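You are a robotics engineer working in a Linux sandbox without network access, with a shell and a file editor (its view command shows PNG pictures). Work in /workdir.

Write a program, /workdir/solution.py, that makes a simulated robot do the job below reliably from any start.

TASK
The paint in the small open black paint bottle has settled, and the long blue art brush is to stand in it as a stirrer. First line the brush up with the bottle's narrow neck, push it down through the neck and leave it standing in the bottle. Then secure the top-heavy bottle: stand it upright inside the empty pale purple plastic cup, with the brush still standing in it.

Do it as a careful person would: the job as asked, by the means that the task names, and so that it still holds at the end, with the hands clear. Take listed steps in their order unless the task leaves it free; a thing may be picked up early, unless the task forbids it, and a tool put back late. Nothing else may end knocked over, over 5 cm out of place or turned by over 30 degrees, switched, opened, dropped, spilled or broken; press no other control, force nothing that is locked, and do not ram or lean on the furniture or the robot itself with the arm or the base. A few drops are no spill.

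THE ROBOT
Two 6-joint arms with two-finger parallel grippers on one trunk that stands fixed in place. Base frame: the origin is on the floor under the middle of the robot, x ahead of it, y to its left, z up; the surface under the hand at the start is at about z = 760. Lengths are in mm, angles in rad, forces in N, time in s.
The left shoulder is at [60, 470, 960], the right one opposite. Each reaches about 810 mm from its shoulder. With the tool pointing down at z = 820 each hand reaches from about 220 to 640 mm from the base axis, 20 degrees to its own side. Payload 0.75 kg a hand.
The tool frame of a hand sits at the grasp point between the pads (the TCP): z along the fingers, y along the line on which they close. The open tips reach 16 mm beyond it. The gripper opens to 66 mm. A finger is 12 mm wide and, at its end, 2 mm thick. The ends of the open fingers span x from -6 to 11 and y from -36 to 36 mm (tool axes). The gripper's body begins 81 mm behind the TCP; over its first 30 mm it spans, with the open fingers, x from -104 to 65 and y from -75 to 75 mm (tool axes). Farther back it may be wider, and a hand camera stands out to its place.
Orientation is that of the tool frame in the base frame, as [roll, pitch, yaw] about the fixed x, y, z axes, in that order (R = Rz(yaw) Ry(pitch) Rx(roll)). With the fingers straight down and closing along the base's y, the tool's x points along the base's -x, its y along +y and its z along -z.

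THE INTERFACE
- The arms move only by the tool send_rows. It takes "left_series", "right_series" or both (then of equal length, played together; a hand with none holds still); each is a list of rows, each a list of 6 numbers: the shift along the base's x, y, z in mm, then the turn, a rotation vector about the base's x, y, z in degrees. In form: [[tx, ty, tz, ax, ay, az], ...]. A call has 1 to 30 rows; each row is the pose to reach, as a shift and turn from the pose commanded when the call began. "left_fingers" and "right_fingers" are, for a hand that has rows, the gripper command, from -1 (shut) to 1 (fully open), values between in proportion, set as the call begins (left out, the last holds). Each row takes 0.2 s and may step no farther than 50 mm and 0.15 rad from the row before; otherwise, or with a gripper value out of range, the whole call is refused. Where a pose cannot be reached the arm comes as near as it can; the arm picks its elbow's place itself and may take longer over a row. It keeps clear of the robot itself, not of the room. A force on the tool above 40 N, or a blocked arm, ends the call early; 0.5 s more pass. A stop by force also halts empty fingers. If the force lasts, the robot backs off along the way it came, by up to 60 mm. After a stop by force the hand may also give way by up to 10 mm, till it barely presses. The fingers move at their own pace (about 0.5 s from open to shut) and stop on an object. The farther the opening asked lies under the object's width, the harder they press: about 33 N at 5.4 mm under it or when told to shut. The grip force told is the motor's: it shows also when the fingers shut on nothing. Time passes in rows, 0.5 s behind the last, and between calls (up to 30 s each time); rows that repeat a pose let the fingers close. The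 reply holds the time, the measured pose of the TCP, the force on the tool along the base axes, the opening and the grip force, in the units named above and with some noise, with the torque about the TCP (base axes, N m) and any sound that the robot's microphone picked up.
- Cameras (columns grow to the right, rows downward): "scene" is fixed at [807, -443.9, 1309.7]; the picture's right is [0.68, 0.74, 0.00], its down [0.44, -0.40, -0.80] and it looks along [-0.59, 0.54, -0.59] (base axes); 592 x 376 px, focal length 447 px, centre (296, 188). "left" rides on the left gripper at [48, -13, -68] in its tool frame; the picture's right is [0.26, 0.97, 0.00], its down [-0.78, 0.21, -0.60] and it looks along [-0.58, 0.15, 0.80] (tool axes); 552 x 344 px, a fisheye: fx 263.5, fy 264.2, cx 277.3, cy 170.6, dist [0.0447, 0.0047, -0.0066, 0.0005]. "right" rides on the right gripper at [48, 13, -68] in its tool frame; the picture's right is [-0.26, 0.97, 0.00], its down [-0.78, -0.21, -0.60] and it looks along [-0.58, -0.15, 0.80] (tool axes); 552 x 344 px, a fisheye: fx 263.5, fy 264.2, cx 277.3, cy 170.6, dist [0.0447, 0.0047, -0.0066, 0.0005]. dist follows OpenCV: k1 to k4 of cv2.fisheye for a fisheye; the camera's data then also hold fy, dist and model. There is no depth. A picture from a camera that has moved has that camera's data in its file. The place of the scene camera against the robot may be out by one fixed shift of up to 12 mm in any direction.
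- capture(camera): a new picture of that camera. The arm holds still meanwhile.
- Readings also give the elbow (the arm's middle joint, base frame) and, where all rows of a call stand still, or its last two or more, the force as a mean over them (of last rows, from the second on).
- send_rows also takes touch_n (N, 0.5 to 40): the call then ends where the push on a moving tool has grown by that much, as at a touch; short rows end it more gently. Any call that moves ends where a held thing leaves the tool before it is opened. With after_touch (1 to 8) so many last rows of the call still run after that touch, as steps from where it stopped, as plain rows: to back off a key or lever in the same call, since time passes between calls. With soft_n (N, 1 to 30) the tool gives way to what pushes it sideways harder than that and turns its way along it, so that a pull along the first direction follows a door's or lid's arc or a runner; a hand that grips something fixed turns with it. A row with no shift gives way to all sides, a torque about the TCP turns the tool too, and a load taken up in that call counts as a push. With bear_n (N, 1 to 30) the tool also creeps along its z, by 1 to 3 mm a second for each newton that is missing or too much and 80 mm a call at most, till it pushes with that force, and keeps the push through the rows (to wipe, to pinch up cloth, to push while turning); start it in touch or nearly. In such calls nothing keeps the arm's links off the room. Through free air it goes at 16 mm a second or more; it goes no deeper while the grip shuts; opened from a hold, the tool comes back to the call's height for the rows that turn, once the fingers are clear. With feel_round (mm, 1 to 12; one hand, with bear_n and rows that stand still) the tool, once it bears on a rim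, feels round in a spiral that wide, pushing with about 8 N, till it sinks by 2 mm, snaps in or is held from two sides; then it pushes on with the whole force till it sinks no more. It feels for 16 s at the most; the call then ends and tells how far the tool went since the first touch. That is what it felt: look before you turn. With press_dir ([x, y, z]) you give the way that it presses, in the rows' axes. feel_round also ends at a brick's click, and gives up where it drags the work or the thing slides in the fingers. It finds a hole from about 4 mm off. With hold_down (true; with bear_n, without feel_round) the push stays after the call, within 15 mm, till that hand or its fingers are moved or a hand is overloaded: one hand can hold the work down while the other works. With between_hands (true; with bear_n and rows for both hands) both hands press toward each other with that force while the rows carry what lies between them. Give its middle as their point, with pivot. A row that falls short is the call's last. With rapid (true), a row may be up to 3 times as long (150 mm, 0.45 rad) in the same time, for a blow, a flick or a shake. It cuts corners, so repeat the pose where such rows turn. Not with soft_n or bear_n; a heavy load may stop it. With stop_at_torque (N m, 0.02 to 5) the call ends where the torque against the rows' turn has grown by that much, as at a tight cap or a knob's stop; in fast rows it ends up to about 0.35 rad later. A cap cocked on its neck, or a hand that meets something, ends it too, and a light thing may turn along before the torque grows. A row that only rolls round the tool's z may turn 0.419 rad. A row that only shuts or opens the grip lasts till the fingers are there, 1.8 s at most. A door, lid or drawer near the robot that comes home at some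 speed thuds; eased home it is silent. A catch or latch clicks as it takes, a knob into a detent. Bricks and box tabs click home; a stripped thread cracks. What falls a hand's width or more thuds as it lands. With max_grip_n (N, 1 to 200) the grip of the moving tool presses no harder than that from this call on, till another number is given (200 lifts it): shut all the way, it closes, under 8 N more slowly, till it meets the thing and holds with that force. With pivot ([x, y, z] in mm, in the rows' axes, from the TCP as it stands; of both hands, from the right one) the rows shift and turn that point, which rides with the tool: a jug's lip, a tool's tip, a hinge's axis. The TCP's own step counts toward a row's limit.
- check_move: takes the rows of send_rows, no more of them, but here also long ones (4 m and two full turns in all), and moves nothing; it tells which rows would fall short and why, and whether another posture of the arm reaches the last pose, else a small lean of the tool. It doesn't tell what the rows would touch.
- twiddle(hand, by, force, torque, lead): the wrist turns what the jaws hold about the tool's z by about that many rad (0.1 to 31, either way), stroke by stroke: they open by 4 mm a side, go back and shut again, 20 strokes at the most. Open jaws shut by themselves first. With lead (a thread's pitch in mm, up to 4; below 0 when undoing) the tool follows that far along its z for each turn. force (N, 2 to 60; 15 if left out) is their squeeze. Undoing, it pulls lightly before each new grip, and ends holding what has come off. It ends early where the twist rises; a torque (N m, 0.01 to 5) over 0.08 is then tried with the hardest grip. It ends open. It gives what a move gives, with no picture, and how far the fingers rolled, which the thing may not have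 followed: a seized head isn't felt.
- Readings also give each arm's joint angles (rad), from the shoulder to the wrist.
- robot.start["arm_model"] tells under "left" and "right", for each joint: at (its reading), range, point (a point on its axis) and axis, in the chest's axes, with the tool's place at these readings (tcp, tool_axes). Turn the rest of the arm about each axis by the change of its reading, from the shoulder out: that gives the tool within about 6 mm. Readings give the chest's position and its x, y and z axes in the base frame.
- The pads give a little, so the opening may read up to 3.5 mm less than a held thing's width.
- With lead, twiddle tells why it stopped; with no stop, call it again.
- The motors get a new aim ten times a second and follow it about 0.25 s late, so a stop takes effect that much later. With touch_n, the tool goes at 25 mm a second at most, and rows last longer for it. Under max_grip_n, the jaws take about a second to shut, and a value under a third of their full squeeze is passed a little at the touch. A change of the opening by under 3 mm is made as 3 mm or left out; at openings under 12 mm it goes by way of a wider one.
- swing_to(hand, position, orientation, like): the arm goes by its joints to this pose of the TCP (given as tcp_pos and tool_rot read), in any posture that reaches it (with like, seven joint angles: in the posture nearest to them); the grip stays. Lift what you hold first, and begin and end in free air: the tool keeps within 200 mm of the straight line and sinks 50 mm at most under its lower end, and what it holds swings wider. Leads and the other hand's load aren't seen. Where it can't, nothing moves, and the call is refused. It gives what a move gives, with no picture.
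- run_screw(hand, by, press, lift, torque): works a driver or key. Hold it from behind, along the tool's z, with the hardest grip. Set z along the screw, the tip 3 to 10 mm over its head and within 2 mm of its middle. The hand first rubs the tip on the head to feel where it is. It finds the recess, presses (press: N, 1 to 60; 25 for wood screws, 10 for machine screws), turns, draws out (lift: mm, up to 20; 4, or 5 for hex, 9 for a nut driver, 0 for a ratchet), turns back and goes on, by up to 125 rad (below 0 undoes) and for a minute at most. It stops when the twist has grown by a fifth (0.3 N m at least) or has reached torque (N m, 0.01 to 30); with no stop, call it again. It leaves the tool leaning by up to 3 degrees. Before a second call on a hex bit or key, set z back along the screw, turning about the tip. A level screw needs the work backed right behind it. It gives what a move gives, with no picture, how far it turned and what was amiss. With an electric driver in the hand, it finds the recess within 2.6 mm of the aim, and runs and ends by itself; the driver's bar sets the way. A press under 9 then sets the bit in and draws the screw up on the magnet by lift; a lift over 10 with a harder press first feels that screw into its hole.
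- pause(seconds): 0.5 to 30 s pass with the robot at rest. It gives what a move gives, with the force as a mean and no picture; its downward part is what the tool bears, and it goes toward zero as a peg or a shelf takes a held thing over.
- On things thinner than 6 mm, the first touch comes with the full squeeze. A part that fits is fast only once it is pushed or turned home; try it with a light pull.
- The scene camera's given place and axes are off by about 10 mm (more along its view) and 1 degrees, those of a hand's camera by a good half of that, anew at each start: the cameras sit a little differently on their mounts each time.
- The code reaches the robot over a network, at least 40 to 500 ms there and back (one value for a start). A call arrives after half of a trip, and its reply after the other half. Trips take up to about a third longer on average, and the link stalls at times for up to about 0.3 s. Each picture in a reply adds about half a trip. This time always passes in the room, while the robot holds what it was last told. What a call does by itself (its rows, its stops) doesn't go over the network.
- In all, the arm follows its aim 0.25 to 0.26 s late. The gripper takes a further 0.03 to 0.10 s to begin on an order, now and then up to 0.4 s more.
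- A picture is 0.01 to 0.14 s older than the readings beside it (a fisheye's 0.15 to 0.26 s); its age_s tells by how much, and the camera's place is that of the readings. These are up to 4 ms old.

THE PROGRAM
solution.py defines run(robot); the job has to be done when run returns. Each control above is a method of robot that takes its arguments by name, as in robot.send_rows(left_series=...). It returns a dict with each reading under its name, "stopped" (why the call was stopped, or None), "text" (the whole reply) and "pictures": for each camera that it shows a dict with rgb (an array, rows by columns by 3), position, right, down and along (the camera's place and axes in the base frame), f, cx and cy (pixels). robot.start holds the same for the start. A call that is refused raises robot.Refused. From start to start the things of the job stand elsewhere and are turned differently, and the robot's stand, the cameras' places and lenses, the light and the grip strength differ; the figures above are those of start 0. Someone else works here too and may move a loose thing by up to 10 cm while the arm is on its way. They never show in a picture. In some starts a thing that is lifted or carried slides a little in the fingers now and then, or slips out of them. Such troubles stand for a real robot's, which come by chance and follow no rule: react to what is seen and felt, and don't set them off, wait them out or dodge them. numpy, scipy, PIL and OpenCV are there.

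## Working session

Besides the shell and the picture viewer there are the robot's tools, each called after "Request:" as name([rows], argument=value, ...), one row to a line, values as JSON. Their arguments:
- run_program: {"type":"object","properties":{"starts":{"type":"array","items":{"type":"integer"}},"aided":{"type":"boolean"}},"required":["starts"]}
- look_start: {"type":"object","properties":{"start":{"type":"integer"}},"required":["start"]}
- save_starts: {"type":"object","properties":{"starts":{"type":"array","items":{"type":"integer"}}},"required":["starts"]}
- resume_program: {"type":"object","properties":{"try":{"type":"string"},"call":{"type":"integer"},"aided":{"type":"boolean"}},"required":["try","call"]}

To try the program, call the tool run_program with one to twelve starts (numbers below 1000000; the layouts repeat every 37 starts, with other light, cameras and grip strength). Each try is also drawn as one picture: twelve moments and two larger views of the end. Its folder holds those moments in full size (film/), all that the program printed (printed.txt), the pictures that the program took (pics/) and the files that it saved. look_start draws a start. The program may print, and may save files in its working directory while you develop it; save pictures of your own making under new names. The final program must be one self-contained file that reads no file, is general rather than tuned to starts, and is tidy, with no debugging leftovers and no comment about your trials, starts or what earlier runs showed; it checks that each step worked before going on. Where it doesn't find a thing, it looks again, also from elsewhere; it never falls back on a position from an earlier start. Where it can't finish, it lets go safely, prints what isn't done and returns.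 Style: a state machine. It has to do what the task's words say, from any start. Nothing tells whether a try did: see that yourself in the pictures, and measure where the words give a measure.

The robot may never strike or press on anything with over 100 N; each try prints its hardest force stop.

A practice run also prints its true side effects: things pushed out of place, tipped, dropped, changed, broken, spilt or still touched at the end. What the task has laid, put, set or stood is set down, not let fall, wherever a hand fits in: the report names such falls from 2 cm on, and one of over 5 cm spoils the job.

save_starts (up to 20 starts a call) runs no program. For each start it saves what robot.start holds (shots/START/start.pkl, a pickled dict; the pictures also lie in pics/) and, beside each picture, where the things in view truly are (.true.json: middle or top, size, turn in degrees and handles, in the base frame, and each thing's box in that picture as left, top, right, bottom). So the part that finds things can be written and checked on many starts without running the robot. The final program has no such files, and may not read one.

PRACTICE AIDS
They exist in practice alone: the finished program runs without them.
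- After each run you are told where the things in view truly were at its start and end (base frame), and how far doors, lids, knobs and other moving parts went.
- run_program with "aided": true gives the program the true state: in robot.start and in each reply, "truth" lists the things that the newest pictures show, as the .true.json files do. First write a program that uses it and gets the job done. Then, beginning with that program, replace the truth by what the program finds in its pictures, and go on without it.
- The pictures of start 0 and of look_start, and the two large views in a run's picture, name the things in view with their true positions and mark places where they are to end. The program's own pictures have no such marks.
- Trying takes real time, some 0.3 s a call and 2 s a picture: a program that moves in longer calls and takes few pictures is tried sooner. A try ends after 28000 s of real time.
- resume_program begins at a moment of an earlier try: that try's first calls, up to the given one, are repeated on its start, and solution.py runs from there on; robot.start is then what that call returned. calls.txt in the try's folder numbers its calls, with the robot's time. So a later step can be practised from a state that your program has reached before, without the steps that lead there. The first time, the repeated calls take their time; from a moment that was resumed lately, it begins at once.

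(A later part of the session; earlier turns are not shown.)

```bash
cd /workdir && cat src/i_plans.py
```

```text
# ---------------------------------------------------------------- choosing poses and ways

NECK_TOP, INNER_FLOOR = BOTTLE.high, 4.0
BRUSH_HOVER, CUP_HOVER, LOW_CARRY = NECK_TOP + 55.0, CUP.high + 28.0, 16.0
NECK_GRIP = np.array([9.0, 0.0, 5.0])
NECK_GRIP_HEIGHT = 84.0
AZIMUTHS = np.radians(np.arange(-180.0, 180.0, 10.0))


def brush_grip(brush, height, lean, side, roll):
    """The tool pose that pinches a lying brush `height` mm from its tip, the lower fingertip on the table.

    The hand leans along the brush by `lean` and across it by `roll`; `side` 1 has its camera toward the tip.
    """
    axes = turn(roll * brush.axis) @ aimed(bearing(brush.axis), np.pi / 2 + lean) * [side, side, 1.0]
    corners = np.array(list(itertools.product((8.0, -1.5), (-BRUSH_OPENING / 2, BRUSH_OPENING / 2), (TIP_Z,))))
    place = flat(brush.at(height) - axes @ [PAD_X, 0.0, TIP_Z - BRUSH_LYING / 2])
    return Pose(place + (TABLE - (corners @ axes[2]).min()) * UP, axes)


def brush_approach(brush, grip):
    """The poses that lead to a grip on the brush.  From the first, the hand's camera sees both ends of the handle."""
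    ends = grip.inverse().apply(brush.at(np.array([BRUSH.low, BRUSH.high])))
    aside = max(ends[:, 0].max() - 25.0, 0.0) * brush.axis / (brush.axis @ grip.axes[:, 0])
    return [backed_off(grip, 90.0).shifted(aside), backed_off(grip, 45.0), grip]


def neck_grip(foot, azimuth, pitch):
    """The tool pose that holds a bottle by its neck, with the lower edge of the pads just over its shoulder."""
    axes = aimed(azimuth, pitch)
    return Pose(foot + NECK_GRIP_HEIGHT * UP - axes @ NECK_GRIP, axes)


def neck_approach(foot, azimuth, pitch, rise):
    """The poses that lead to a grip on the neck.  From the first, `rise` mm higher, the whole bottle is in view."""
    grip = neck_grip(foot, azimuth, pitch)
    lookout = neck_grip(foot - 100.0 * heading(azimuth) + rise * UP, azimuth, 0.42 + rise / 210.0)
    return [lookout, backed_off(grip, 45.0), grip]


def upright(tool, held, foot, azimuth=None):
    """The tool pose that stands a held thing (tool frame) upright on a point, turned to an azimuth if given."""
    axes = turn(turn_between(tool.axes @ held.axis, UP)) @ tool.axes
    if azimuth is not None:
        axes = about(2, azimuth - bearing(axes[:, 2])) @ axes
    return Pose(foot - axes @ held.origin, axes)


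def looking_down(hand, place):
    """The posture with the fingers straight down at a place (its y counted toward the hand's own side)."""
    return postures(hand, [Pose(place * [1.0, -SIDE[hand], 1.0], aimed(0.0, np.pi / 2))])[0, 0]


class Planner:
    """Rates poses by reach and clearance, and finds ways between them."""

    def __init__(self):
        self.room = Room([], [])
        self.random = np.random.default_rng(0)
        self.whim = 0.0

    def rate(self, hand, moves, obstacles, opening=WIDE_OPEN, steady=True, way=None):
        """The cost and postures of each move (a list of poses).  What cannot be done costs infinity.

        A `steady` move is steered in straight lines, so its wrist must stay bent the same way.
        """
        joints = postures(hand, [pose for move in moves for pose in move]).reshape(2, len(moves), -1, 6)
        bent = np.abs(joints[..., 4])
        stretch = norm(arm_frames(hand, joints)[2] - shoulder(hand)).max(-1)
        spare = np.minimum(joints - LOWEST, HIGHEST - joints).min((-1, -2))
        cost = 0.5 * np.maximum(stretch - 520.0, 0.0) + 150.0 * np.maximum(bent.max(-1) - 1.6, 0.0)
        possible = (stretch < 590.0) & (bent.max(-1) < 1.8)
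        if steady:
            cost += 100.0 * np.maximum(0.55 - bent.min(-1), 0.0) + 200.0 * np.maximum(0.25 - spare, 0.0)
            possible &= (bent.min(-1) > 0.25) & (np.abs(np.diff(joints, axis=2)).max((-1, -2), initial=0.0) < 1.6)
        cost += 4.0 * np.abs(joints[..., 3]).max(-1) + self.whim * self.random.random(cost.shape)
        if way is not None:
            possible[1 - way] = False
        cost[~possible] = np.inf
        gaps = self.room.clearance(arm_balls(hand, joints[possible], opening), obstacles, True).min(-1)
        cost[possible] += np.where(gaps > 6.0, 1.5 * np.maximum(40.0 - gaps, 0.0), np.inf)
        best = np.argmin(cost, 0), np.arange(len(moves))
        return cost[best], joints[best]

    def brush_hover(self, hand, tool, held, bottle, obstacles):
        """The cost and postures of the best way to hold the brush over the bottle and push it down."""
        moves = []
        for azimuth in AZIMUTHS:
            low = upright(tool, held, bottle.at(INNER_FLOOR), azimuth)
            moves.append([low.shifted((BRUSH_HOVER - INNER_FLOOR) * UP), low, backed_off(low, 70.0)])
        cost, joints = self.rate(hand, moves, obstacles, BRUSH_OPENING)
        return cost.min(), joints[np.argmin(cost)]

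    def brush_grips(self, brush, obstacles):
        """The (cost, hand, grip, first posture) of each way to hold the brush that can be reached, best first."""
        holds = list(itertools.product((130.0, 143.0, 156.0, 170.0), np.radians([-30.0, -15.0, 0.0, 12.0, 24.0]),
                                       (1.0, -1.0)))
        grips = [(*hold, roll) for hold in holds for roll in (-0.3, -0.15, 0.0, 0.15, 0.3)]
        moves = [brush_approach(brush, brush_grip(brush, *grip)) for grip in grips]
        height, lean, side, roll = np.transpose(grips)
        unease = 0.02 * (height - 148.0) ** 2 + 60.0 * lean ** 2 + 15.0 * (side < 0.0) + 250.0 * roll ** 2
        options = []
        for hand in HANDS:
            costs, joints = self.rate(hand, moves, obstacles, BRUSH_OPENING)
            costs += unease
            best = np.argmin(costs.reshape(len(holds), -1), 1) + 5 * np.arange(len(holds))
            options += [(costs[k], hand, grips[k], joints[k, 0]) for k in best if np.isfinite(costs[k])]
        return sorted(options, key=lambda option: option[0])

    def brush_pick(self, grips, brush, bottle, cup):
        """The best of the grips on the brush that reaches the bottle, with the cost of the whole."""
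        best = (np.inf, None, None, None)
        for cost, hand, grip, first in grips:
            if cost < best[0]:
                pose = brush_grip(brush, *grip)
                cost += self.brush_hover(hand, pose, brush.moved(pose.inverse()), bottle, thing_balls([bottle, cup]))[0]
            if cost < best[0]:
                best = (cost, hand, grip, first)
        return best

    def bottle_carry(self, bottle, foot, rise, bystanders):
        """The best (cost, hand, grip azimuth, pitch, end azimuth, first posture) to stand the bottle on a point.

        The bottle is carried `rise` mm over the table.
        """
        options = [(np.inf, None, None, None, None, None)]
        for hand, pitch in itertools.product(HANDS, np.radians([12.0, 20.0])):
            moves = [neck_approach(bottle.origin, azimuth, pitch, high) for azimuth in AZIMUTHS for high in (0.0, 20.0, 40.0)]
            costs, joints = self.rate(hand, [[*move, move[-1].shifted(rise * UP)] for move in moves],
                                      thing_balls(bystanders), NECK_OPENING)
            best = np.argmin(costs.reshape(-1, 3), 1) + 3 * np.arange(len(AZIMUTHS))
            for k in sorted(best[np.isfinite(costs[best])], key=costs.__getitem__)[:6]:
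                held = bottle.moved(moves[k][-1].inverse())
                cost, end = self.bottle_way(hand, joints[k, -1], held, foot, rise, bystanders)
                options.append((costs[k] + cost, hand, AZIMUTHS[k // 3], pitch, end, joints[k, 0]))
        return min(options, key=lambda option: option[0])

    def bottle_way(self, hand, start, held, foot, rise, bystanders):
        """The cost and azimuth of the best way on from a posture that holds the bottle to stand it on a point."""
        tool = tool_pose(hand, start)
        changes = np.radians(np.arange(-60.0, 61.0, 10.0))
        moves = []
        for change in changes:
            low = upright(tool, held, foot, bearing(tool.axes[:, 2]) + change)
            high = low.shifted((TABLE + rise - foot[2]) * UP)
            moves.append([*(between(tool, high, share) for share in np.linspace(0.0, 1.0, 7)),
                          low, backed_off(low, 70.0)])
        others = [thing for thing in bystanders if thing and norm(flat(thing.origin - foot)) > 1.0]
        costs, joints = self.rate(hand, moves, thing_balls(others), NECK_OPENING, way=int(start[4] < 0.0))
        costs += 8.0 * np.abs(changes)
        return costs.min(), bearing(tool.axes[:, 2]) + changes[np.argmin(costs)]

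    def bare_spots(self, bottle, bystanders):
        """Places to which the bottle can be carried low over bare table, the nearest first."""
        shifts = np.array([distance * heading(azimuth) for distance in (35.0, 60.0, 90.0, 130.0) for azimuth in AZIMUTHS[::2]])
        others = thing_balls(bystanders) * [1.0, 1.0, 0.0, 1.0]
        for spot in bottle.origin + shifts:
            way = bottle.origin + np.linspace(0.3, 1.0, 8)[:, None] * (spot - bottle.origin)
            bare, gaps = self.room.bare_around(way), ball_gaps(np.insert(flat(way), 3, BOTTLE.widest, 1), others)
            if bare.min() > 22.0 and bare[-1] > 35.0 and gaps.min() > 20.0 and gaps[-1] > 40.0:
                yield spot

    def bottle_shift(self, bottle, cup, brush):
        """The best (cost, place, carry) to move the bottle so that the rest of the job is within reach.

        `brush` is None if it already stands in the bottle.
        """
        grips = brush and self.brush_grips(brush, thing_balls([cup]))[:24]
        best = (np.inf, None, None)
        for spot in self.bare_spots(bottle, [cup, brush]):
            moved, cost = Thing(BOTTLE, spot, UP), 0.5 * norm(spot - bottle.origin)
            if brush and cost < best[0] and self.brush_pick(grips, brush, moved, cup)[0] + cost < best[0]:
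                cost += self.brush_pick(self.brush_grips(brush, thing_balls([moved, cup])), brush, moved, cup)[0]
            elif brush:
                continue
            if cost < best[0]:
                carry = self.bottle_carry(bottle, spot, LOW_CARRY, [cup, brush])
                cost += carry[0] + self.bottle_carry(moved, cup.at(CUP_FLOOR), CUP_HOVER, [cup])[0]
                best = min(best, (cost, spot, carry), key=lambda option: option[0])
        return best

    def viewpoints(self, arm, marks, screens, obstacles):
        """Two postures, well apart, from which a hand's camera sees the marks past the screens; or None."""
        centre = (marks.min(0) + marks.max(0)) / 2
        slants = [(True, -0.2), (True, -0.05), (True, 0.12), (False, 0.9), (False, 1.05), (False, 1.2)]
        poses = []
        for azimuth, (camera_up, pitch), distance in itertools.product(AZIMUTHS, slants, (190.0, 230.0, 280.0)):
            axes = aimed(azimuth, pitch, camera_up)
            camera = arm.mount.place * [1.0, 0.0, 1.0]
            poses.append(Pose(centre - axes @ (camera + distance * np.array([-np.sin(0.6), 0.0, np.cos(0.6)])), axes))
        costs, joints = self.rate(arm.hand, [[pose] for pose in poses], obstacles + [0.0, 0.0, 0.0, 12.0], steady=False)
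        usable = np.flatnonzero(np.isfinite(costs))
        costs, joints, sights = costs[usable], joints[usable, 0], np.zeros((len(usable), 3))
        for k, pose in enumerate(poses[k] for k in usable):
            eye = pose.apply(arm.mount.place)
            rays = np.insert(eye + np.linspace(0.1, 1.0, 19)[:, None, None] * (marks - eye), 3, 0.0, -1)
            seen = arm.blank.sees(pose.inverse().apply(marks)) & (ball_gaps(rays, screens).min(0) > 0.0)
            sights[k] = centre - eye
            costs[k] += (150.0 * np.mean(~seen) + 0.15 * norm(sights[k])
                         + 60.0 * max(unit(sights[k])[2] + 0.42, 0.0))
        apart = np.abs(np.sin(bearing(sights)[:, None] - bearing(sights)))
        pairs = (costs[:, None] + costs + 120.0 * np.maximum(0.9 - apart, 0.0)
                 + 5.0 * np.abs(joints[:, None] - joints).max(-1, initial=0.0))
        pairs[apart < 0.45] = np.inf
        if not np.isfinite(pairs).any():
            return None
        return [joints[k] for k in np.unravel_index(np.argmin(pairs), pairs.shape)]

    def route(self, arm, goal, obstacles):
        """Postures by which an arm can swing to a goal posture through free air, or None."""
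        def gaps_of(joints):
            return self.room.clearance(arm_balls(arm.hand, joints, arm.opening, arm.load), obstacles)

        ends = np.array([arm.joints, goal])
        end_gaps, end_places = gaps_of(ends), arm_frames(arm.hand, ends)[0]
        shares = np.linspace(0.0, 1.0, 18)[:, None]
        for count in (0, 16, 26, 26, 36):
            stops = ends[0] + np.clip(self.random.uniform(-0.5, 1.5, (200, 1)), 0.0, 1.0) * (ends[1] - ends[0])
            stops += self.random.normal(0.0, [0.2, 0.05, 0.2, 0.2, 0.25, 0.2], (200, 6))
            stops[:, 1] -= self.random.uniform(0.0, 0.6, 200)
            stops = np.clip(stops, LOWEST, np.minimum(HIGHEST, [9.0, 9.0, 2.6, 9.0, 1.7, 9.0]))
            nodes = np.vstack([ends, stops[gaps_of(stops) > 50.0][:count]])
            first, second = np.triu_indices(len(nodes), 1)
            paths = nodes[first, None] + shares * (nodes[second] - nodes[first])[:, None]
            places = arm_frames(arm.hand, paths)[0]
            wanted = np.minimum(45.0, (end_gaps + 0.25 * norm(places[..., None, :] - end_places)).min(-1))
            short = np.maximum(wanted - gaps_of(paths), 0.0).max(1)
            stray = norm(places - (places[:, :1] + shares * (places[:, -1:] - places[:, :1]))).max(1)
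            sink = places[:, [0, -1], 2].min(1) - places[..., 2].min(1)
            lengths = np.zeros((len(nodes), len(nodes)))
            lengths[first, second] = ((np.abs(paths[:, -1] - paths[:, 0]).max(1) + 0.5 + 0.2 * short)
                                      * (short < (12.0 if count else 4.0)) * (stray < 160.0) * (sink < 35.0))
            distances, onward = dijkstra(lengths, directed=False, indices=1, return_predecessors=True)
            if np.isfinite(distances[0]):
                way = [onward[0]]
                while way[-1] != 1:
                    way.append(onward[way[-1]])
                return nodes[way]
        return None
```

```bash
cd /workdir && cat src/j_job.py
```

```text
# ---------------------------------------------------------------- the job

LOOKOUTS = np.array([(340.0, 110.0, 1070.0), (310.0, 330.0, 1070.0)])
OTHER_LOOKOUTS = np.array([(420.0, 150.0, 1060.0), (300.0, 40.0, 1060.0), (450.0, 240.0, 1080.0), (280.0, 220.0, 1080.0)])
PARKING = np.array([300.0, 430.0, 1110.0])
MOST_SETBACKS, MOST_SHIFTS = 12, 3
AWKWARD = 160.0


class Job:
    """The state machine.  Each state is a method that returns the next state, or None at the end.

    A step that fails raises Setback, which leads to `recover` and from there to a new survey.
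    """

    def __init__(self, robot):
        self.robot = robot
        self.arms = {hand: Arm(robot, hand) for hand in HANDS}
        for hand, arm in self.arms.items():
            arm.partner = self.arms[OTHER[hand]]
        self.eyes, self.planner = Eyes(robot, self.arms), Planner()
        self.bottle = self.cup = self.brush = None
        self.holder = self.arms['right']
        self.observer = self.viewpoints = None
        self.target = self.taken_at = self.arm_error = None
        self.room_known = self.brush_stands = self.bottle_placed = self.done = False
        self.setbacks = self.setbacks_with_load = self.shifts = 0

    def run(self, state):
        while state:
            try:
                state = state()
            except (Setback, self.robot.Refused, ValueError) as trouble:
                print(f'{state.__name__}: {trouble}')
                self.setbacks += 1
                self.setbacks_with_load += 1
                self.planner.whim = min(8.0 * (self.setbacks - 1), 50.0)
                state = self.recover if self.setbacks <= MOST_SETBACKS + 5 else None
        if self.done:
            print('The brush stands in the bottle, and the bottle stands in the cup.')
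        elif self.brush_stands:
            print('Not done: the bottle was not seen to stand in the cup with the brush in it.')
        else:
            print('Not done: the brush does not stand in the bottle, and the bottle is not in the cup.')

    # ------------------------------------------------------------ getting about

    def holds(self, shape):
        return any(thing.shape is shape for thing in self.holder.load)

    def loose_things(self):
        return [thing for thing in (self.bottle, self.cup, self.brush) if thing and not self.holds(thing.shape)]

    def obstacles(self, arm):
        return np.vstack([thing_balls(self.loose_things()), arm.partner.balls() + [0.0, 0.0, 0.0, 10.0]])

    def travel(self, arm, goal):
        """Swing an arm to a posture, clear of everything known."""
        if np.abs(goal - arm.joints).max() > 0.05:
            route = self.planner.route(arm, goal, self.obstacles(arm))
            if route is None:
                raise Setback(f'the {arm.hand} arm finds no free way')
            for joints in route:
                arm.swing(joints)
            arm.rest()
        arm.haven = arm.tool

    def park(self, arm):
        self.travel(arm, looking_down(arm.hand, PARKING))

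    def look_over_table(self, arm):
        """Pictures from a free hand's lookouts, with some more of them after each setback."""
        places = [*LOOKOUTS, *self.planner.random.permutation(OTHER_LOOKOUTS)[:min(self.setbacks, 2)]]
        pairs = []
        for joints in (looking_down(arm.hand, place) for place in places):
            if ball_gaps(arm_balls(arm.hand, joints, WIDE_OPEN), self.obstacles(arm)).min() > 35.0:
                self.travel(arm, joints)
                pairs.append(self.eyes.look_past_fingers(arm))
        self.park(arm)
        if arm.blank is None:
            self.eyes.calibrate(arm, pairs)
        for wide, shut in pairs:
            wide.fill_from(shut)
        return [wide for wide, _ in pairs]

    # ------------------------------------------------------------ taking hold

    def close_in(self, hand, first, opening, thing, grip_of, distances):
        """Bring a hand to each distance before its grip on a thing, looking after each step."""
        arm = self.holder = self.arms[hand]
        self.park(arm.partner)
        arm.set_fingers(opening)
        self.travel(arm, first)
        approach = Approach(self.eyes, arm, thing, grip_of)
        approach.look(min(32.0 + 4.0 * self.setbacks, 50.0))
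        for distance in distances:
            arm.go(backed_off(approach.grip, distance), 12.0, 2.0 + 0.1 * distance)
            approach.look(20.0)
        self.setbacks_with_load = 0
        return approach

    def take_bottle(self, hand, azimuth, pitch, first):
        """Grip the standing bottle by its neck."""
        approach = self.close_in(hand, first, NECK_OPENING, self.bottle,
                                 lambda found: neck_grip(found.origin, azimuth, pitch), (45.0, 0.0))
        arm = self.holder
        for _ in range(3):
            if (np.abs((approach.grip.place - arm.tool.place) @ arm.tool.axes) < [2.0, 2.0, 4.0]).all():
                break
            arm.go(approach.grip, 6.0, 2.0)
            approach.look(20.0)
        bottle = approach.aim
        riders = [Thing(BRUSH, bottle.at(INNER_FLOOR), bottle.axis)] if self.brush_stands else []
        arm.grip([thing.moved(arm.tool.inverse()) for thing in (bottle, *riders)])
        self.taken_at, self.arm_error = arm.tool, bottle.origin - self.bottle.origin

    def stand_bottle(self, pose):
        """Lower the held bottle until it stands at a tool pose, and let it go."""
        arm = self.holder
        height = arm.touch_down(pose)
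        if height is None or height > 9.0:
            raise Setback('the bottle did not come to stand where it should')
        arm.let_go(NECK_OPENING)

    # ------------------------------------------------------------ watching from the side

    def post_observer(self, observer, marks, screens, keep_out=np.zeros((0, 4))):
        """Choose two viewpoints from which a free hand sees the marks, and take it to the first."""
        observer.set_fingers(WIDE_OPEN)
        self.observer = observer
        self.viewpoints = self.planner.viewpoints(observer, marks, screens, np.vstack([self.obstacles(observer), keep_out]))
        if self.viewpoints is None:
            raise Setback('there is no place from which to watch')
        self.travel(observer, self.viewpoints[0])

    def watch_holder(self, marks, bystanders):
        """Post the free hand to watch the holder, clear of its way down to the target."""
        arm = self.holder
        low = self.over_target(INNER_FLOOR)
        sweep = postures(arm.hand, [arm.tool, between(arm.tool, low, 0.5), low, backed_off(low, 70.0)])
        sweep = sweep[int(arm.joints[4] < 0.0)]
        holder = arm_balls(arm.hand, sweep[np.isfinite(sweep[:, 0])], WIDE_OPEN)
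        column = thing_balls([thing.moved(pose) for thing in arm.load for pose in (arm.tool, low)])
        screens = np.vstack([holder[:, 2 * len(FINGER_BALLS):].reshape(-1, 4), thing_balls(bystanders)])
        self.post_observer(arm.partner, marks, screens, np.vstack([holder.reshape(-1, 4), column + [0.0, 0.0, 0.0, 20.0]]))

    def watch_standing(self, base, bystanders):
        """Unless a hand is watching already, post one to look at a thing with the brush standing in it."""
        if self.viewpoints is None:
            observer = self.arms['left' if base.origin[1] > 0.0 else 'right']
            self.post_observer(observer, base.at(np.arange(10.0, 200.0, 10.0)), thing_balls(bystanders))

    def two_views(self):
        """Pictures from both viewpoints of the observer."""
        first, then = self.eyes.look(self.observer.hand), self.holder.tool
        self.viewpoints.reverse()
        self.travel(self.observer, self.viewpoints[0])
        if self.holder.load:
            first.drift = then @ self.holder.tool.inverse()
        return [first, self.eyes.look(self.observer.hand)]

    def observe(self, base):
        """Measure the held thing against the one it goes into, which becomes `target` in the holder's frame.

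        Gives the offset between their feet and the held thing's tilt.
        """
        arm = self.holder
        held = arm.load[0].moved(arm.tool)
        below_fingers = -np.inf, (arm.tool.place - held.origin) @ held.axis - (22.0 if held.shape is BRUSH else 14.0)
        guess = held.moved(Pose(base.origin - self.target.origin))
        seen_base, seen = measure(self.two_views(), base, guess, below_fingers)
        if norm(flat(seen_base.origin - base.origin)) > 35.0:
            raise Setback(f'the {base.shape.name} has moved')
        fix = arm.tool.inverse() @ arm.tool.turned(turn_between(held.axis, seen.axis), arm.tool.place)
        arm.load = [thing.moved(fix) for thing in arm.load]
        offset = seen.origin - seen_base.origin
        self.target = base.moved(Pose(arm.tool.apply(arm.load[0].origin) - offset - base.origin))
        return offset, norm(turn_between(seen.axis, UP))

    def see_brush_in(self, base, floor):
        """Check that the brush stands on a floor inside a thing and comes out at the height of the neck."""
        views = self.two_views()
        guess = Thing(BRUSH, base.at(floor), UP)
        seen_base, brush = measure(views, base, guess, (NECK_TOP + 6.0, np.inf))
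        brush = brush.moved(Pose(base.origin - seen_base.origin))
        at_neck = brush.at((base.at(NECK_TOP) - brush.origin)[2] / brush.axis[2])
        if (norm(flat(at_neck - base.origin)) > 0.4 * base.shape.widest or brush.origin[2] > TABLE + 25.0
                or brush.axis[2] < 0.96):
            raise Setback(f'the brush does not stand in the {base.shape.name}')
        self.brush = brush
        return views, at_neck + seen_base.origin - base.origin

    def over_target(self, height):
        return upright(self.holder.tool, self.holder.load[0], self.target.at(height))

    def ease_down(self, height):
        """Lower the held thing to a height over the target, turning the wrist to keep its foot on the axis.

        Gives how far the foot is then beside that point and over it.
        """
        arm = self.holder
        wrist, foot = arm.tool.apply([0.0, 0.0, -HAND_LENGTH]), arm.tool.apply(arm.load[0].origin)
        lever = np.cross(np.eye(3), foot - wrist).T[:2]
        goal = arm.tool.turned(np.linalg.pinv(lever) @ (self.target.origin - foot)[:2], wrist)
        arm.move(goal.shifted((self.target.at(height) - goal.apply(arm.load[0].origin))[2] * UP), 5.0)
        miss = arm.tool.apply(arm.load[0].origin) - self.target.at(height)
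        return norm(flat(miss)), miss[2]

    # ------------------------------------------------------------ states: finding the things

    def survey(self):
        """Look over the table from several places, find the things, and choose the next step."""
        self.viewpoints, views = None, []
        for arm in self.arms.values():
            if not arm.load:
                if not self.holds(BOTTLE):
                    self.park(arm.partner)
                views += self.look_over_table(arm)
        views.append(self.eyes.look('scene'))
        wanted = [shape for shape in (CUP, BOTTLE, BRUSH)
                  if not self.holds(shape) and not (shape is BRUSH and self.brush_stands)]
        found = find_on_table(views, wanted)
        if CUP not in found:
            raise Setback('the cup is not to be seen')
        self.cup = found[CUP]
        if self.holds(BOTTLE):
            return self.carry_bottle
        if self.bottle_placed and not (BOTTLE in found and 40.0 < norm(found[BOTTLE].origin - self.cup.origin) < 200.0):
            self.bottle = Thing(BOTTLE, self.cup.at(CUP_FLOOR), UP)
            self.brush = Thing(BRUSH, self.bottle.at(INNER_FLOOR), UP)
            return self.check_end
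        if BOTTLE not in found:
            raise Setback('the bottle is not to be seen standing')
        self.bottle, self.bottle_placed = found[BOTTLE], False
        if self.holds(BRUSH):
            return self.line_up if self.setbacks_with_load < 3 else self.lay_brush_down
        if not self.room_known:
            if BRUSH not in found:
                raise Setback('the brush is not to be seen')
            self.planner.room, self.room_known = Room(views, found.values()), True
        self.brush = found.get(BRUSH, Thing(BRUSH, self.bottle.at(INNER_FLOOR), UP))
        return self.pick_brush if BRUSH in found else self.check_brush

    def shift_bottle(self):
        """Stand the bottle a little way off, where the rest of the job is within reach."""
        self.shifts += 1
        cost, place, carry = self.planner.bottle_shift(self.bottle, self.cup, None if self.brush_stands else self.brush)
        if not np.isfinite(cost):
            self.shifts = MOST_SHIFTS
            raise Setback('there is no better place for the bottle')
        _, hand, azimuth, pitch, end, first = carry
        self.take_bottle(hand, azimuth, pitch, first)
        arm = self.holder
        arm.go(arm.tool.shifted(LOW_CARRY * UP), 6.0, 3.0)
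        pose = upright(arm.tool, arm.load[0], place + self.arm_error, end)
        arm.go(pose.shifted(LOW_CARRY * UP), 8.0)
        self.taken_at = pose
        self.stand_bottle(pose)
        self.bottle = Thing(BOTTLE, place, UP)
        return self.survey

    # ------------------------------------------------------------ states: the brush goes into the bottle

    def pick_brush(self):
        grips = self.planner.brush_grips(self.brush, thing_balls([self.bottle, self.cup]))
        cost, hand, grip, first = self.planner.brush_pick(grips, self.brush, self.bottle, self.cup)
        if cost > AWKWARD and self.shifts < MOST_SHIFTS:
            return self.shift_bottle
        if not np.isfinite(cost):
            raise Setback('no hand can take the brush to the bottle')
        approach = self.close_in(hand, first, BRUSH_OPENING, self.brush,
                                 lambda found: brush_grip(found, *grip), (45.0, 15.0))
        arm = self.holder
        arm.touch_down(approach.grip)
        arm.set_fingers(16.0)
        if arm.press_down(approach.grip) is None:
            raise Setback('the fingers did not reach the table')
        held = approach.aim.moved(approach.grip.inverse())
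        held.origin += np.array([PAD_X, 0.0, TIP_Z - BRUSH_LYING]) - held.at(grip[0])
        arm.grip([held])
        self.taken_at = arm.tool
        arm.go(arm.tool.shifted(130.0 * UP), 15.0, 20.0)
        return self.line_up

    def line_up(self):
        """Hold the brush upright with its tip just over the middle of the neck."""
        arm = self.holder
        cost, joints = self.planner.brush_hover(arm.hand, arm.tool, arm.load[0], self.bottle,
                                                thing_balls([self.bottle, self.cup]))
        if not np.isfinite(cost):
            return self.lay_brush_down
        self.park(arm.partner)
        self.travel(arm, joints[0])
        self.target = self.bottle
        arm.go(self.over_target(NECK_TOP + 40.0))
        self.watch_holder(self.bottle.at(np.r_[10:100:10, 150:260:12]), [self.cup])
        for _ in range(5):
            offset, tilt = self.observe(self.bottle)
            if norm(flat(offset)) < 4.0 and tilt < 0.04 and offset[2] < NECK_TOP + 26.0:
                return self.push_down
            if offset[2] < NECK_TOP + 10.0:
                arm.go(arm.tool.shifted((NECK_TOP + 20.0 - offset[2]) * UP), 10.0)
            arm.go(self.over_target(NECK_TOP + 16.0), 10.0, 2.0)
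        raise Setback('the brush does not settle over the neck')

    def push_down(self):
        """Push the brush through the neck and down to the floor of the bottle, and let it go."""
        arm = self.holder
        for height in (9.0, 7.0, 6.0, 5.5, 5.0):
            if self.ease_down(NECK_TOP + height)[0] < 1.2 and height < 8.0:
                break
        for height in (-3.0, -10.0, -18.0, -28.0):
            if self.ease_down(NECK_TOP + height)[1] > 6.0:
                raise Setback('the brush is held up at the neck')
        arm.rest()
        offset, _ = self.observe(self.bottle)
        if norm(flat(offset)) > 7.0 or offset[2] > NECK_TOP - 10.0:
            raise Setback('the brush is not in the neck')
        height = arm.touch_down(self.over_target(INNER_FLOOR))
        if height is not None and height > 12.0:
            raise Setback('the brush is held up on its way down')
        arm.let_go(WIDE_OPEN)
        self.brush = Thing(BRUSH, self.bottle.at(INNER_FLOOR), UP)
        return self.check_brush

    def check_brush(self):
        self.brush_stands = False
        self.watch_standing(self.bottle, [self.cup])
        self.see_brush_in(self.bottle, INNER_FLOOR)
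        self.brush_stands = True
        return self.lift_bottle

    # ------------------------------------------------------------ states: the bottle goes into the cup

    def lift_bottle(self):
        cost, hand, azimuth, pitch, _, first = self.planner.bottle_carry(
            self.bottle, self.cup.at(CUP_FLOOR), CUP_HOVER, [self.cup])
        if cost > AWKWARD and self.shifts < MOST_SHIFTS:
            return self.shift_bottle
        if not np.isfinite(cost):
            raise Setback('no hand can take the bottle to the cup')
        self.take_bottle(hand, azimuth, pitch, first)
        return self.carry_bottle

    def carry_bottle(self):
        """Hold the bottle upright just over the middle of the cup."""
        arm = self.holder
        arm.go(arm.tool.shifted((self.taken_at.place[2] + CUP_HOVER - arm.tool.place[2]) * UP), 10.0)
        cost, end = self.planner.bottle_way(arm.hand, arm.joints, arm.load[0], self.cup.at(CUP_FLOOR), CUP_HOVER, [])
        if not np.isfinite(cost):
            return self.put_bottle_back
        self.target = self.cup.moved(Pose(self.arm_error))
        arm.go(upright(arm.tool, arm.load[0], self.target.at(CUP_HOVER), end), 12.0)
        arm.haven = arm.tool
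        self.watch_holder(self.cup.at(np.arange(10.0, 180.0, 10.0)), [])
        for _ in range(5):
            offset, tilt = self.observe(self.cup)
            if norm(flat(offset)) < 5.0 and tilt < 0.05:
                return self.lower_bottle
            arm.go(self.over_target(CUP.high + 14.0), 10.0, 2.0)
        raise Setback('the bottle does not settle over the cup')

    def lower_bottle(self):
        self.holder.go(self.over_target(CUP.high + 7.0), 6.0, 2.5)
        self.stand_bottle(self.over_target(CUP_FLOOR))
        self.bottle, self.bottle_placed = Thing(BOTTLE, self.cup.at(CUP_FLOOR), UP), True
        self.brush = Thing(BRUSH, self.bottle.at(INNER_FLOOR), UP)
        return self.check_end

    def check_end(self):
        """Check that the neck stands over the middle of the cup with the brush in it."""
        self.watch_standing(self.cup, [])
        views, at_neck = self.see_brush_in(self.cup, CUP_FLOOR + INNER_FLOOR)
        foot = flat(at_neck) + (TABLE + CUP_FLOOR) * UP
        if max(likeness(view, BOTTLE, foot[None], UP, (CUP.high, np.inf))[0] for view in views) < 0.35:
            raise Setback('the bottle does not show in the cup')
        self.done = True
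        return self.finish

    # ------------------------------------------------------------ states: setbacks and the end

    def recover(self):
        """Bring the hands back into free air, and start again from what is to be seen."""
        for arm in self.arms.values():
            arm.withdraw()
        giving_up = self.done or self.setbacks > MOST_SETBACKS
        if self.holds(BOTTLE) and (giving_up or self.setbacks_with_load > 1 or not self.brush_stands):
            return self.put_bottle_back
        if giving_up:
            return self.lay_brush_down if self.holds(BRUSH) else self.finish
        return self.survey

    def put_bottle_back(self):
        arm = self.holder
        self.park(arm.partner)
        arm.go(self.taken_at.shifted((arm.tool.place - self.taken_at.place)[2] * UP), 12.0)
        self.stand_bottle(self.taken_at)
        return self.recover

    def lay_brush_down(self):
        """Lay the brush down where it was taken, or as near there as the other things allow."""
        arm = self.holder
        shifts = [distance * heading(azimuth) for distance in (0.0, 30.0, 60.0) for azimuth in AZIMUTHS[::4]]
        poses = [self.taken_at.shifted(shift) for shift in shifts]
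        obstacles = thing_balls(self.loose_things())
        costs, joints = self.planner.rate(arm.hand, [[pose.shifted(110.0 * UP), pose] for pose in poses], obstacles,
                                          BRUSH_OPENING)
        gaps = np.array([ball_gaps(thing_balls([self.brush.moved(Pose(shift))]), obstacles).min() for shift in shifts])
        best = np.argmin(costs + 0.5 * norm(np.array(shifts)) + 20.0 * np.maximum(20.0 - gaps, 0.0))
        if not np.isfinite(costs[best]):
            raise Setback('there is no room to lay the brush down')
        self.park(arm.partner)
        self.travel(arm, joints[best, 0])
        arm.touch_down(poses[best])
        arm.let_go(BRUSH_OPENING)
        return self.recover

    def finish(self):
        for arm in (self.holder.partner, self.holder):
            self.park(arm)
        return None


def run(robot):
    job = Job(robot)
    job.run(job.survey)
```

```bash
cd /workdir && cat dev/debug.py dev/m.py dev/w dev/s dev/rem.py
```

```text
# ======== debug
import pickle, time, traceback
np.set_printoptions(linewidth=200,suppress=True,precision=1)
DBG={'n':0,'truth':{},'log':[],'job':None}
def dlog(*a):
    with open('debug.txt','a') as f: print(*a,file=f)
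def canvas(v,k=2): return cv2.resize((255*np.clip(v.colour[:,:,::-1]/255.,0,1)**0.7).astype(np.uint8),None,fx=k,fy=k,interpolation=cv2.INTER_CUBIC)
class Spy:
    def __init__(s,r): s.r=r; s.start=r.start; s.Refused=r.Refused; s.calls=0; s.note(r.start)
    def note(s,r):
        for t in r.get('truth') or []: DBG['truth'][t['name']]=t
        if 'time' in r: DBG['time']=r['time']
    def __getattr__(s,name):
        def call(**kw):
            r=getattr(s.r,name)(**kw); s.calls+=1; s.note(r); DBG['call']=s.calls
            if name=='capture' and DBG.get('savepics'): cv2.imwrite(f'p{s.calls}.png',r['pictures'][kw['camera']]['rgb'][:,:,::-1])
            if name=='capture': DBG['pic']=(s.calls,kw['camera'],{k:v for k,v in r['pictures'][kw['camera']].items() if k!='rgb'})
            else:
                extra=[l for l in r['text'].split('\n') if not l.startswith(('time','left_','right_','chest','left joints','right joints'))]
                if extra: dlog('   TEXT',s.calls,extra)
                f=max(norm(np.array(r[h+'_force'])) for h in HANDS)
                if f>32: dlog('   FORCE',s.calls,round(f))
            return r
        return call
_look=Eyes.look
def look(s,c):
    v=_look(s,c); v.pic=DBG['pic']; return v
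Eyes.look=look
def vinfo(v): return dict(pic=v.pic,given=(v.given.place,v.given.axes),pose=(v.pose.place,v.pose.axes),tool=v.tool and (v.tool.place,v.tool.axes),opening=v.opening,wood=v.wood,drift=(v.drift.place,v.drift.axes))
def tinfo(t): return t and (t.shape.name,t.origin,t.axis,t.standing,t.support)
_measure=measure
def measure(views,base,other=None,hidden=WHOLE):
    rec=dict(base=tinfo(base),other=tinfo(other),hidden=hidden,out=None,truth=dict(DBG['truth']))
    try:
        out=_measure(views,base,other,hidden); rec['out']=[tinfo(t) for t in out]
        s=' '.join(f'{t.shape.name} {t.origin} sup {t.support:.2f}' for t in out)
        if other: s+=f' offset {out[1].origin-out[0].origin} tilt {np.degrees(out[1].axis[:2])}'
        else: v=views[0]; e=v.pose@v.given.inverse(); s+=f' hand err {e.apply(v.pivot)-v.pivot} {np.degrees(turn_vector(e.axes))}'
        dlog(f"  M{len(DBG['log'])}",[v.pic[0] for v in views],s)
        if other and DBG['truth']:
            N={'bottle':'black paint bottle','cup':'plastic cup','brush':'art brush'}; H={'bottle':48,'cup':36.5,'brush':112.5}
            a,b=(DBG['truth'].get(N[t.shape.name]) for t in out)
            if a and b: dlog('      true centre diff',np.subtract(b['centre'],a['centre']),'measured',out[1].at(H[other.shape.name])-out[0].at(H[base.shape.name]),'tilts',a.get('tilt'),b.get('tilt'))
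        return out
    except Setback as e:
        dlog(f"  M{len(DBG['log'])}",[v.pic[0] for v in views],'FAILED',e); raise
    finally:
        rec['views']=[vinfo(v) for v in views]; DBG['log'].append(rec)
def trace(cls,name,fmt):
    f=getattr(cls,name)
    def g(s,*a,**k):
        t0=time.process_time(); r=f(s,*a,**k); m=fmt(s,a,r)
        if m is not None: dlog(f"  [{DBG.get('call')}] {name}",m,f'({time.process_time()-t0:.1f}s)' if time.process_time()-t0>1 else '')
        return r
    setattr(cls,name,g)
trace(Arm,'move',lambda s,a,r:f'{s.hand[0]} to {a[0].place} err {s.tool.place-a[0].place}')
trace(Arm,'swing',lambda s,a,r:f'{s.hand[0]} {np.round(a[0]*100).astype(int)} at {s.tool.place} err {s.tool.place-tool_pose(s.hand,a[0]).place}')
trace(Arm,'set_fingers',lambda s,a,r:f'{s.hand[0]} {a[0]} -> {s.opening}')
trace(Job,'ease_down',lambda s,a,r:f'{a[0]} -> {np.array(r)}')
import sys, os
def top(): return sys._getframe(3).f_code.co_name!='bottle_shift'
trace(Planner,'brush_pick',lambda s,a,r:f'{r[0]:.0f} {r[1]} {np.round(r[2] or 0,2).tolist()}' if top() else None)
trace(Planner,'bottle_carry',lambda s,a,r:f'{r[0]:.0f} {r[1]} {np.round([x or 0 for x in r[2:5]],2).tolist()}' if top() else None)
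trace(Planner,'bottle_shift',lambda s,a,r:f'{r[0]:.0f} {r[1]}')
trace(Arm,'press_down',lambda s,a,r:f'{r and round(r,1)}')
trace(Planner,'viewpoints',lambda s,a,r:f'{r is not None}')
trace(Eyes,'calibrate',lambda s,a,r:f'{a[0].mount.place-a[0].nominal_mount.place}')
for _n in [n for n in vars(Job) if n in ('survey','pick_brush','line_up','push_down','check_brush','lift_bottle','lower_bottle','check_end','recover','shift_bottle','carry_bottle','put_bottle_back','lay_brush_down','finish')]:
    def _w(f,n):
        def g(s):
            dlog(f"== {n} call {DBG.get('call')} t {DBG.get('time')}")
            with open(f"state_{DBG.get('call') or 0}.pkl",'wb') as fh: PK(fh).dump((n,s))
            try: r=f(s)
            except Exception as e: dlog('!!',type(e).__name__,e); raise
            if n=='survey': dlog('  ',[(t.shape.name,t.origin.round().tolist()[:2],round(float(t.support),2)) for t in (s.bottle,s.cup,s.brush) if t]); np.save('room.npy',(s.planner.room.distance==0).sum(2))
            return None if os.path.exists('/workdir/dev/survey_only') else r
        g.__name__=n; return g
    setattr(Job,_n,_w(getattr(Job,_n),_n))
class PK(pickle.Pickler):
    def persistent_id(s,o):
        if isinstance(o,Spy): return 'ROBOT'
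        if isinstance(o,Shape): return o.name.upper()
        if isinstance(o,type) and globals().get(o.__name__) is o and o.__module__==Job.__module__: return o.__name__
class UP_(pickle.Unpickler):
    def persistent_load(s,k): return DBG['robot'] if k=='ROBOT' else globals()[k]
def run(robot):
    import os
    spy=DBG['robot']=Spy(robot)
    try:
        if robot.start['time']>0.5:
            f=open('/workdir/dev/resume.txt').read().strip(); n,job=UP_(open(f,'rb')).load(); spy.calls=DBG['call']=int(f.split('_')[-1][:-4]); job.run(getattr(job,n))
        else: job=Job(spy); job.run(job.survey)
    finally: pickle.dump(DBG['log'],open('log.pkl','wb'))
_Room=Room.__init__
def _room(s,views,things):
    things=list(things)
    if views: pickle.dump(([dict(colour=v.colour.astype(np.float16),valid=v.valid>0,pose=(v.pose.place,v.pose.axes),focal=v.focal,centre=v.centre,fisheye=v.fisheye) for v in views],[tinfo(t) for t in things],DBG['truth']),open('roomviews.pkl','wb'))
    _Room(s,views,things)
Room.__init__=_room
exec(open('/workdir/dev/lib.py').read())
ims=[]
for m in sys.argv[2:]:
    r,vs=record(sys.argv[1],int(m),True)
    ts=[mkthing(t) for t in (r['out'] or [r['base'],r['other']]) if t]
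    for v in vs: ims.append(overlay(v,[t if t.standing else t.moved(v.drift) for t in ts],2)[:, 100:-100])
if len(ims)>2: ims=[cv2.resize(i,None,fx=.75,fy=.75,interpolation=cv2.INTER_AREA) for i in ims]
tile(ims,2 if len(ims)>1 else 1)
#!/bin/bash
# warnings only: setbacks, forces, swings and moves that end far off
for d in /workdir/runs/$1*; do echo "#### $(basename $d)"; python - $d <<'P'
import sys,re,numpy as np
L=open(sys.argv[1]+'/debug.txt').read().split('\n'); st=''
for i,l in enumerate(L):
    l=re.sub(' +',' ',l)
    if l.startswith('=='): st=l.split()[1]
    m=re.search(r'\] (swing|move).*err \[([^]]*)\]',l)
    if m:
        e=np.array(m[2].split(),float)
        if np.linalg.norm(e)>(15 if m[1]=='swing' else 11): print(' ',st,l[:130])
    elif l.startswith('!!') or 'FORCE' in l or 'TEXT' in l or 'FAILED' in l or re.search('brush_pick|bottle_carry|bottle_shift',l): print(' ',st,l[:150])
    elif 'press_down' in l: print('   down',l.split()[-1],end='')
    elif 'sup' in l and min(map(float,re.findall(r'sup ([\d.]+)',l)))<0.5: print(' ',st,re.sub(r'(bottle|cup|brush) \[[^]]*\] sup',r'\1',l)[:130])
print()
P
done
#!/bin/bash
# short summary of runs
for d in /workdir/runs/$1*; do echo "#### $(basename $d)"; grep -v -E '\] (swing|move|ease_down|set_fingers|viewpoints|calibrate)|hand err|^== (survey|recover|finish|lower)' $d/debug.txt | sed -E 's/ +/ /g; s/(bottle|cup|brush) \[[^]]*\] sup/\1/g; s/true centre diff/T/; s/measured/M/' | cut -c1-200; done
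exec(open('/workdir/dev/lib.py').read())
N={'bottle':'black paint bottle','cup':'plastic cup','brush':'art brush'}; H={'bottle':48,'cup':36.5,'brush':112.5}
ims=[]
for m in sys.argv[2:]:
    r,vs=record(sys.argv[1],int(m)); base,other=mkthing(r['base']),mkthing(r['other'])
    try: out=measure(vs,base,other,r['hidden'])
    except Setback as e: print(m,e); out=[t for t in (base,other) if t]
    print(m,[(t.origin.round(1).tolist(),round(float(t.support),2)) for t in out])
    if other and r['truth']:
        a,b=(r['truth'].get(N[t.shape.name]) for t in out); print('  true',np.subtract(b['centre'],a['centre']),'meas',out[1].at(H[other.shape.name])-out[0].at(H[base.shape.name]),np.degrees(out[1].axis[:2]))
    for v in vs: ims.append(overlay(v,[t if t.standing else t.moved(v.drift) for t in out],2)[:, 200:-200])
if len(ims)>2: ims=[cv2.resize(i,None,fx=.65,fy=.65,interpolation=cv2.INTER_AREA) for i in ims]
tile(ims,min(len(ims),4))
```

```bash
cd /workdir && cat dev/lib.py | head -80; grep -n -E '^==|  M[0-9]+|!!|bottle_carry' runs/023_start16/debug.txt | sed -E 's/ +/ /g' | cut -c1-190 | head -60; python dev/m.py 023_start16 7 8 11 17
```

```text
import glob,pickle,json,sys,time
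for f in sorted(glob.glob('/workdir/src/*.py')): exec(compile(open(f).read(),f,'exec'))
np.set_printoptions(linewidth=200,suppress=True,precision=2)
def shot(s): return pickle.load(open(f'/workdir/shots/{s}/start.pkl','rb'))
def truth(s):
    T={}
    for c in ['scene','left','right']:
        for t in json.load(open(f'/workdir/shots/{s}/pics/000_{c}.true.json'))['things']: T.setdefault(t['name'],t)
    return T
def loadpic(f):
    p=json.load(open(f+'.json')); p['rgb']=cv2.imread(f+'.png')[:,:,::-1]; return p
def rpose(r,h): return Pose(r[h+'_tcp_pos'],Rotation.from_euler('xyz',r[h+'_tool_rot']).as_matrix())
def canvas(v,k=2): return cv2.resize((255*np.clip(v.colour[:,:,::-1]/255.,0,1)**0.7).astype(np.uint8),None,fx=k,fy=k,interpolation=cv2.INTER_CUBIC)
def dots(im,px,col,k=2,r=1):
    for p in px:
        if np.abs(p).max()<5000: cv2.circle(im,(int((p[0]+.5)*k*8-4),int((p[1]+.5)*k*8-4)),r*8,col,-1,cv2.LINE_AA,3)
def handview(pic,tool,opening,mount=None):
    v=View(pic); nominal=tool.inverse()@v.given
    if mount is None: mount,q=fit_mount([(v,opening)],nominal); v.mq=q
    v.mount=mount; v.given=v.pose=tool@mount; v.pivot=tool.place; v.slack=(10.,0.06); v.mask(finger_cover(v,tool,opening)); return v
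def overlay(v,things,k=2):
    im=canvas(v,k); m=cv2.resize(v.valid,None,fx=k,fy=k)<0.5; im[m]=im[m]*0.7+np.array([60,0,0])
    for t in things:
        p,n=t.outline(v.pose.place,4.); 
        if len(p): dots(im,v.project(p),(0,255,0),k)
    return im
def tile(ims,cols,f='/workdir/dev/g.png'):
    H=max(i.shape[0] for i in ims);W=max(i.shape[1] for i in ims); ims=[cv2.copyMakeBorder(i,0,H-i.shape[0],0,W-i.shape[1],0) for i in ims]
    while len(ims)%cols: ims.append(ims[0]*0)
    cv2.imwrite(f,np.vstack([np.hstack(ims[i:i+cols]) for i in range(0,len(ims),cols)]))
SH={'bottle':BOTTLE,'cup':CUP,'brush':BRUSH}
def mkthing(t): 
    if t is None: return None
    x=Thing(SH[t[0]],t[1],t[2],t[3]); x.support=t[4]; return x
def mkview(run,i,final=False):
    n,cam,meta=i['pic']; caps=[int(l.split()[0]) for l in open(run+'/calls.txt') if l.strip().endswith('capture')]; f=[x for x in sorted(glob.glob(f'{run}/pics/*.png')) if '/000_' not in x][caps.index(n)-len(caps)]
    p=dict(meta); p['rgb']=cv2.imread(f)[:,:,::-1]; v=View(p,i['wood']); v.given=Pose(*i['given']); v.pose=Pose(*i['pose']) if final else v.given; v.drift=Pose(*i['drift'])
    if i['tool']:
        v.tool=Pose(*i['tool']); v.pivot=v.tool.place; v.slack=(10.,.06); v.mask(finger_cover(v,v.tool,i['opening']))
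    return v
def record(run,m,final=False):
    run=run if run.startswith('/') else glob.glob(f'/workdir/runs/{run}*')[0]
    r=pickle.load(open(run+'/log.pkl','rb'))[m]; return r,[mkview(run,i,final) for i in r['views']]
1:== survey call None t 0.0
20:== pick_brush call 31 t 33.7
24: M0 [35] brush [ 391.3 -339. 764.7] sup 0.94 hand err [0.3 0.6 3.6] [-2.4 0.9 -0.2]
26: M1 [38] brush [ 398.2 -330.1 764.7] sup 1.00 hand err [-0. -0.1 -2.9] [ 1.1 -0.4 -0. ]
28: M2 [41] brush [ 400.5 -324.6 764.7] sup 0.91 hand err [-0. -0. 2.1] [ 1.1 -0.4 0. ]
41:== line_up call 53 t 65.4
54: M3 [64, 68] bottle [387.5 101. 760. ] sup 0.91 brush [379. 93.3 909.5] sup 0.52 offset [ -8.5 -7.8 149.5] tilt [ 5.4 -2.7]
59: M4 [71, 75] bottle [389.9 100.8 760. ] sup 0.87 brush [390.1 99.7 876.6] sup 0.88 offset [ 0.2 -1.1 116.7] tilt [-0.5 -0. ]
61:== push_down call 75 t 92.2
76: M5 [83, 87] bottle [386.2 93. 760. ] sup 0.73 brush [385.6 93.5 823.4] sup 0.75 offset [-0.6 0.5 63.4] tilt [-0.9 0.4]
88:== check_brush call 98 t 123.6
90: M6 [99, 102] bottle [395.3 93.5 760. ] sup 0.70 brush [393.5 90.6 759.8] sup 0.78 offset [-1.8 -2.9 -0.2] tilt [1.3 1. ]
92:== lift_bottle call 102 t 126.9
93: [102] bottle_carry 74 left [-2.27, 0.35, -2.09] 
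98: M7 [109] bottle [387.7 92.3 760. ] sup 0.79 hand err [-0.1 -0.1 -2.5] [ 0.9 -1.5 0. ]
100: M8 [112] FAILED the bottle is not where it was expected
101:!! Setback the bottle is not where it was expected
102:== recover call 112 t 141.3
106:== survey call 116 t 147.7
129:== check_brush call 159 t 197.6
135: M9 [163, 167] bottle [385.1 92.6 760. ] sup 0.70 brush [383.3 93.4 764.1] sup 0.84 offset [-1.8 0.7 4.1] tilt [ 1.3 -1.2]
137:== lift_bottle call 167 t 208.1
138: [167] bottle_carry 74 left [-2.27, 0.35, -2.09] 
142: M10 [172] bottle [387.8 91.8 760. ] sup 0.78 hand err [ 0. -0.1 -1.7] [ 0.9 -1.7 0. ]
144: M11 [175] FAILED the bottle is not where it was expected
145:!! Setback the bottle is not where it was expected
146:== recover call 175 t 218.3
150:== survey call 179 t 224.7
179:== check_brush call 234 t 287.8
185: M12 [238, 242] bottle [387.2 93.7 760. ] sup 0.79 brush [387.1 94.9 764. ] sup 0.84 offset [-0.1 1.2 4. ] tilt [ 0. -1.6]
187:== lift_bottle call 242 t 297.9
188: [242] bottle_carry 87 left [-2.27, 0.35, -2.09] 
192: M13 [247] bottle [389.2 93.7 760. ] sup 0.75 hand err [-0.1 0. -0.5] [ 1.8 -2.2 -0. ]
194: M14 [250] FAILED the bottle is not where it was expected
195:!! Setback the bottle is not where it was expected
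196:== recover call 250 t 308.1
200:== survey call 254 t 314.5
229:== check_brush call 309 t 377.1
235: M15 [313, 317] bottle [383.5 100.9 760. ] sup 0.86 brush [383.2 100.3 764. ] sup 0.98 offset [-0.3 -0.6 4. ] tilt [ 0.4 -0.3]
237:== lift_bottle call 317 t 387.0
238: [317] bottle_carry 89 left [-2.27, 0.35, -2.27] 
243: M16 [323] bottle [388. 92.1 760. ] sup 0.79 hand err [-0.1 0. 1.1] [ 2.1 -2.6 -0. ]
245: M17 [326] bottle [407. 110.6 760. ] sup 0.43 hand err [ -0.1 -0.1 -10.2] [-2.3 -3.6 0. ]
246:!! Setback the bottle has moved
247:== recover call 326 t 399.6
251:== survey call 330 t 406.2
280:== check_brush call 385 t 469.0
286: M18 [389, 393] bottle [383. 100.4 760. ] sup 0.87 brush [382.9 99.7 764. ] sup 0.97 offset [-0.1 -0.7 4. ] tilt [ 0.2 -0.2]
288:== lift_bottle call 393 t 479.5
289: [393] bottle_carry 87 left [-2.27, 0.35, -2.09] 
294: M19 [399] bottle [388.2 92.3 760. ] sup 0.80 hand err [-0. -0.1 -0.5] [ 1.6 -2.2 0. ]
296: M20 [402] FAILED the bottle is not where it was expected
297:!! Setback the bottle is not where it was expected
298:== recover call 402 t 492.1
302:== survey call 406 t 498.5
331:== check_brush call 461 t 560.7
336: M21 [465, 468] bottle [381.7 101.5 760. ] sup 0.86 brush [381.4 100.6 764. ] sup 0.95 offset [-0.3 -0.9 4. ] tilt [ 0.3 -0.1]
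338:== lift_bottle call 468 t 569.4
339: [468] bottle_carry 88 left [-2.27, 0.35, -2.27] 
343: M22 [473] bottle [387.4 91.8 760. ] sup 0.80 hand err [-0. -0.1 -0.7] [ 1.2 -1.7 0. ]
```

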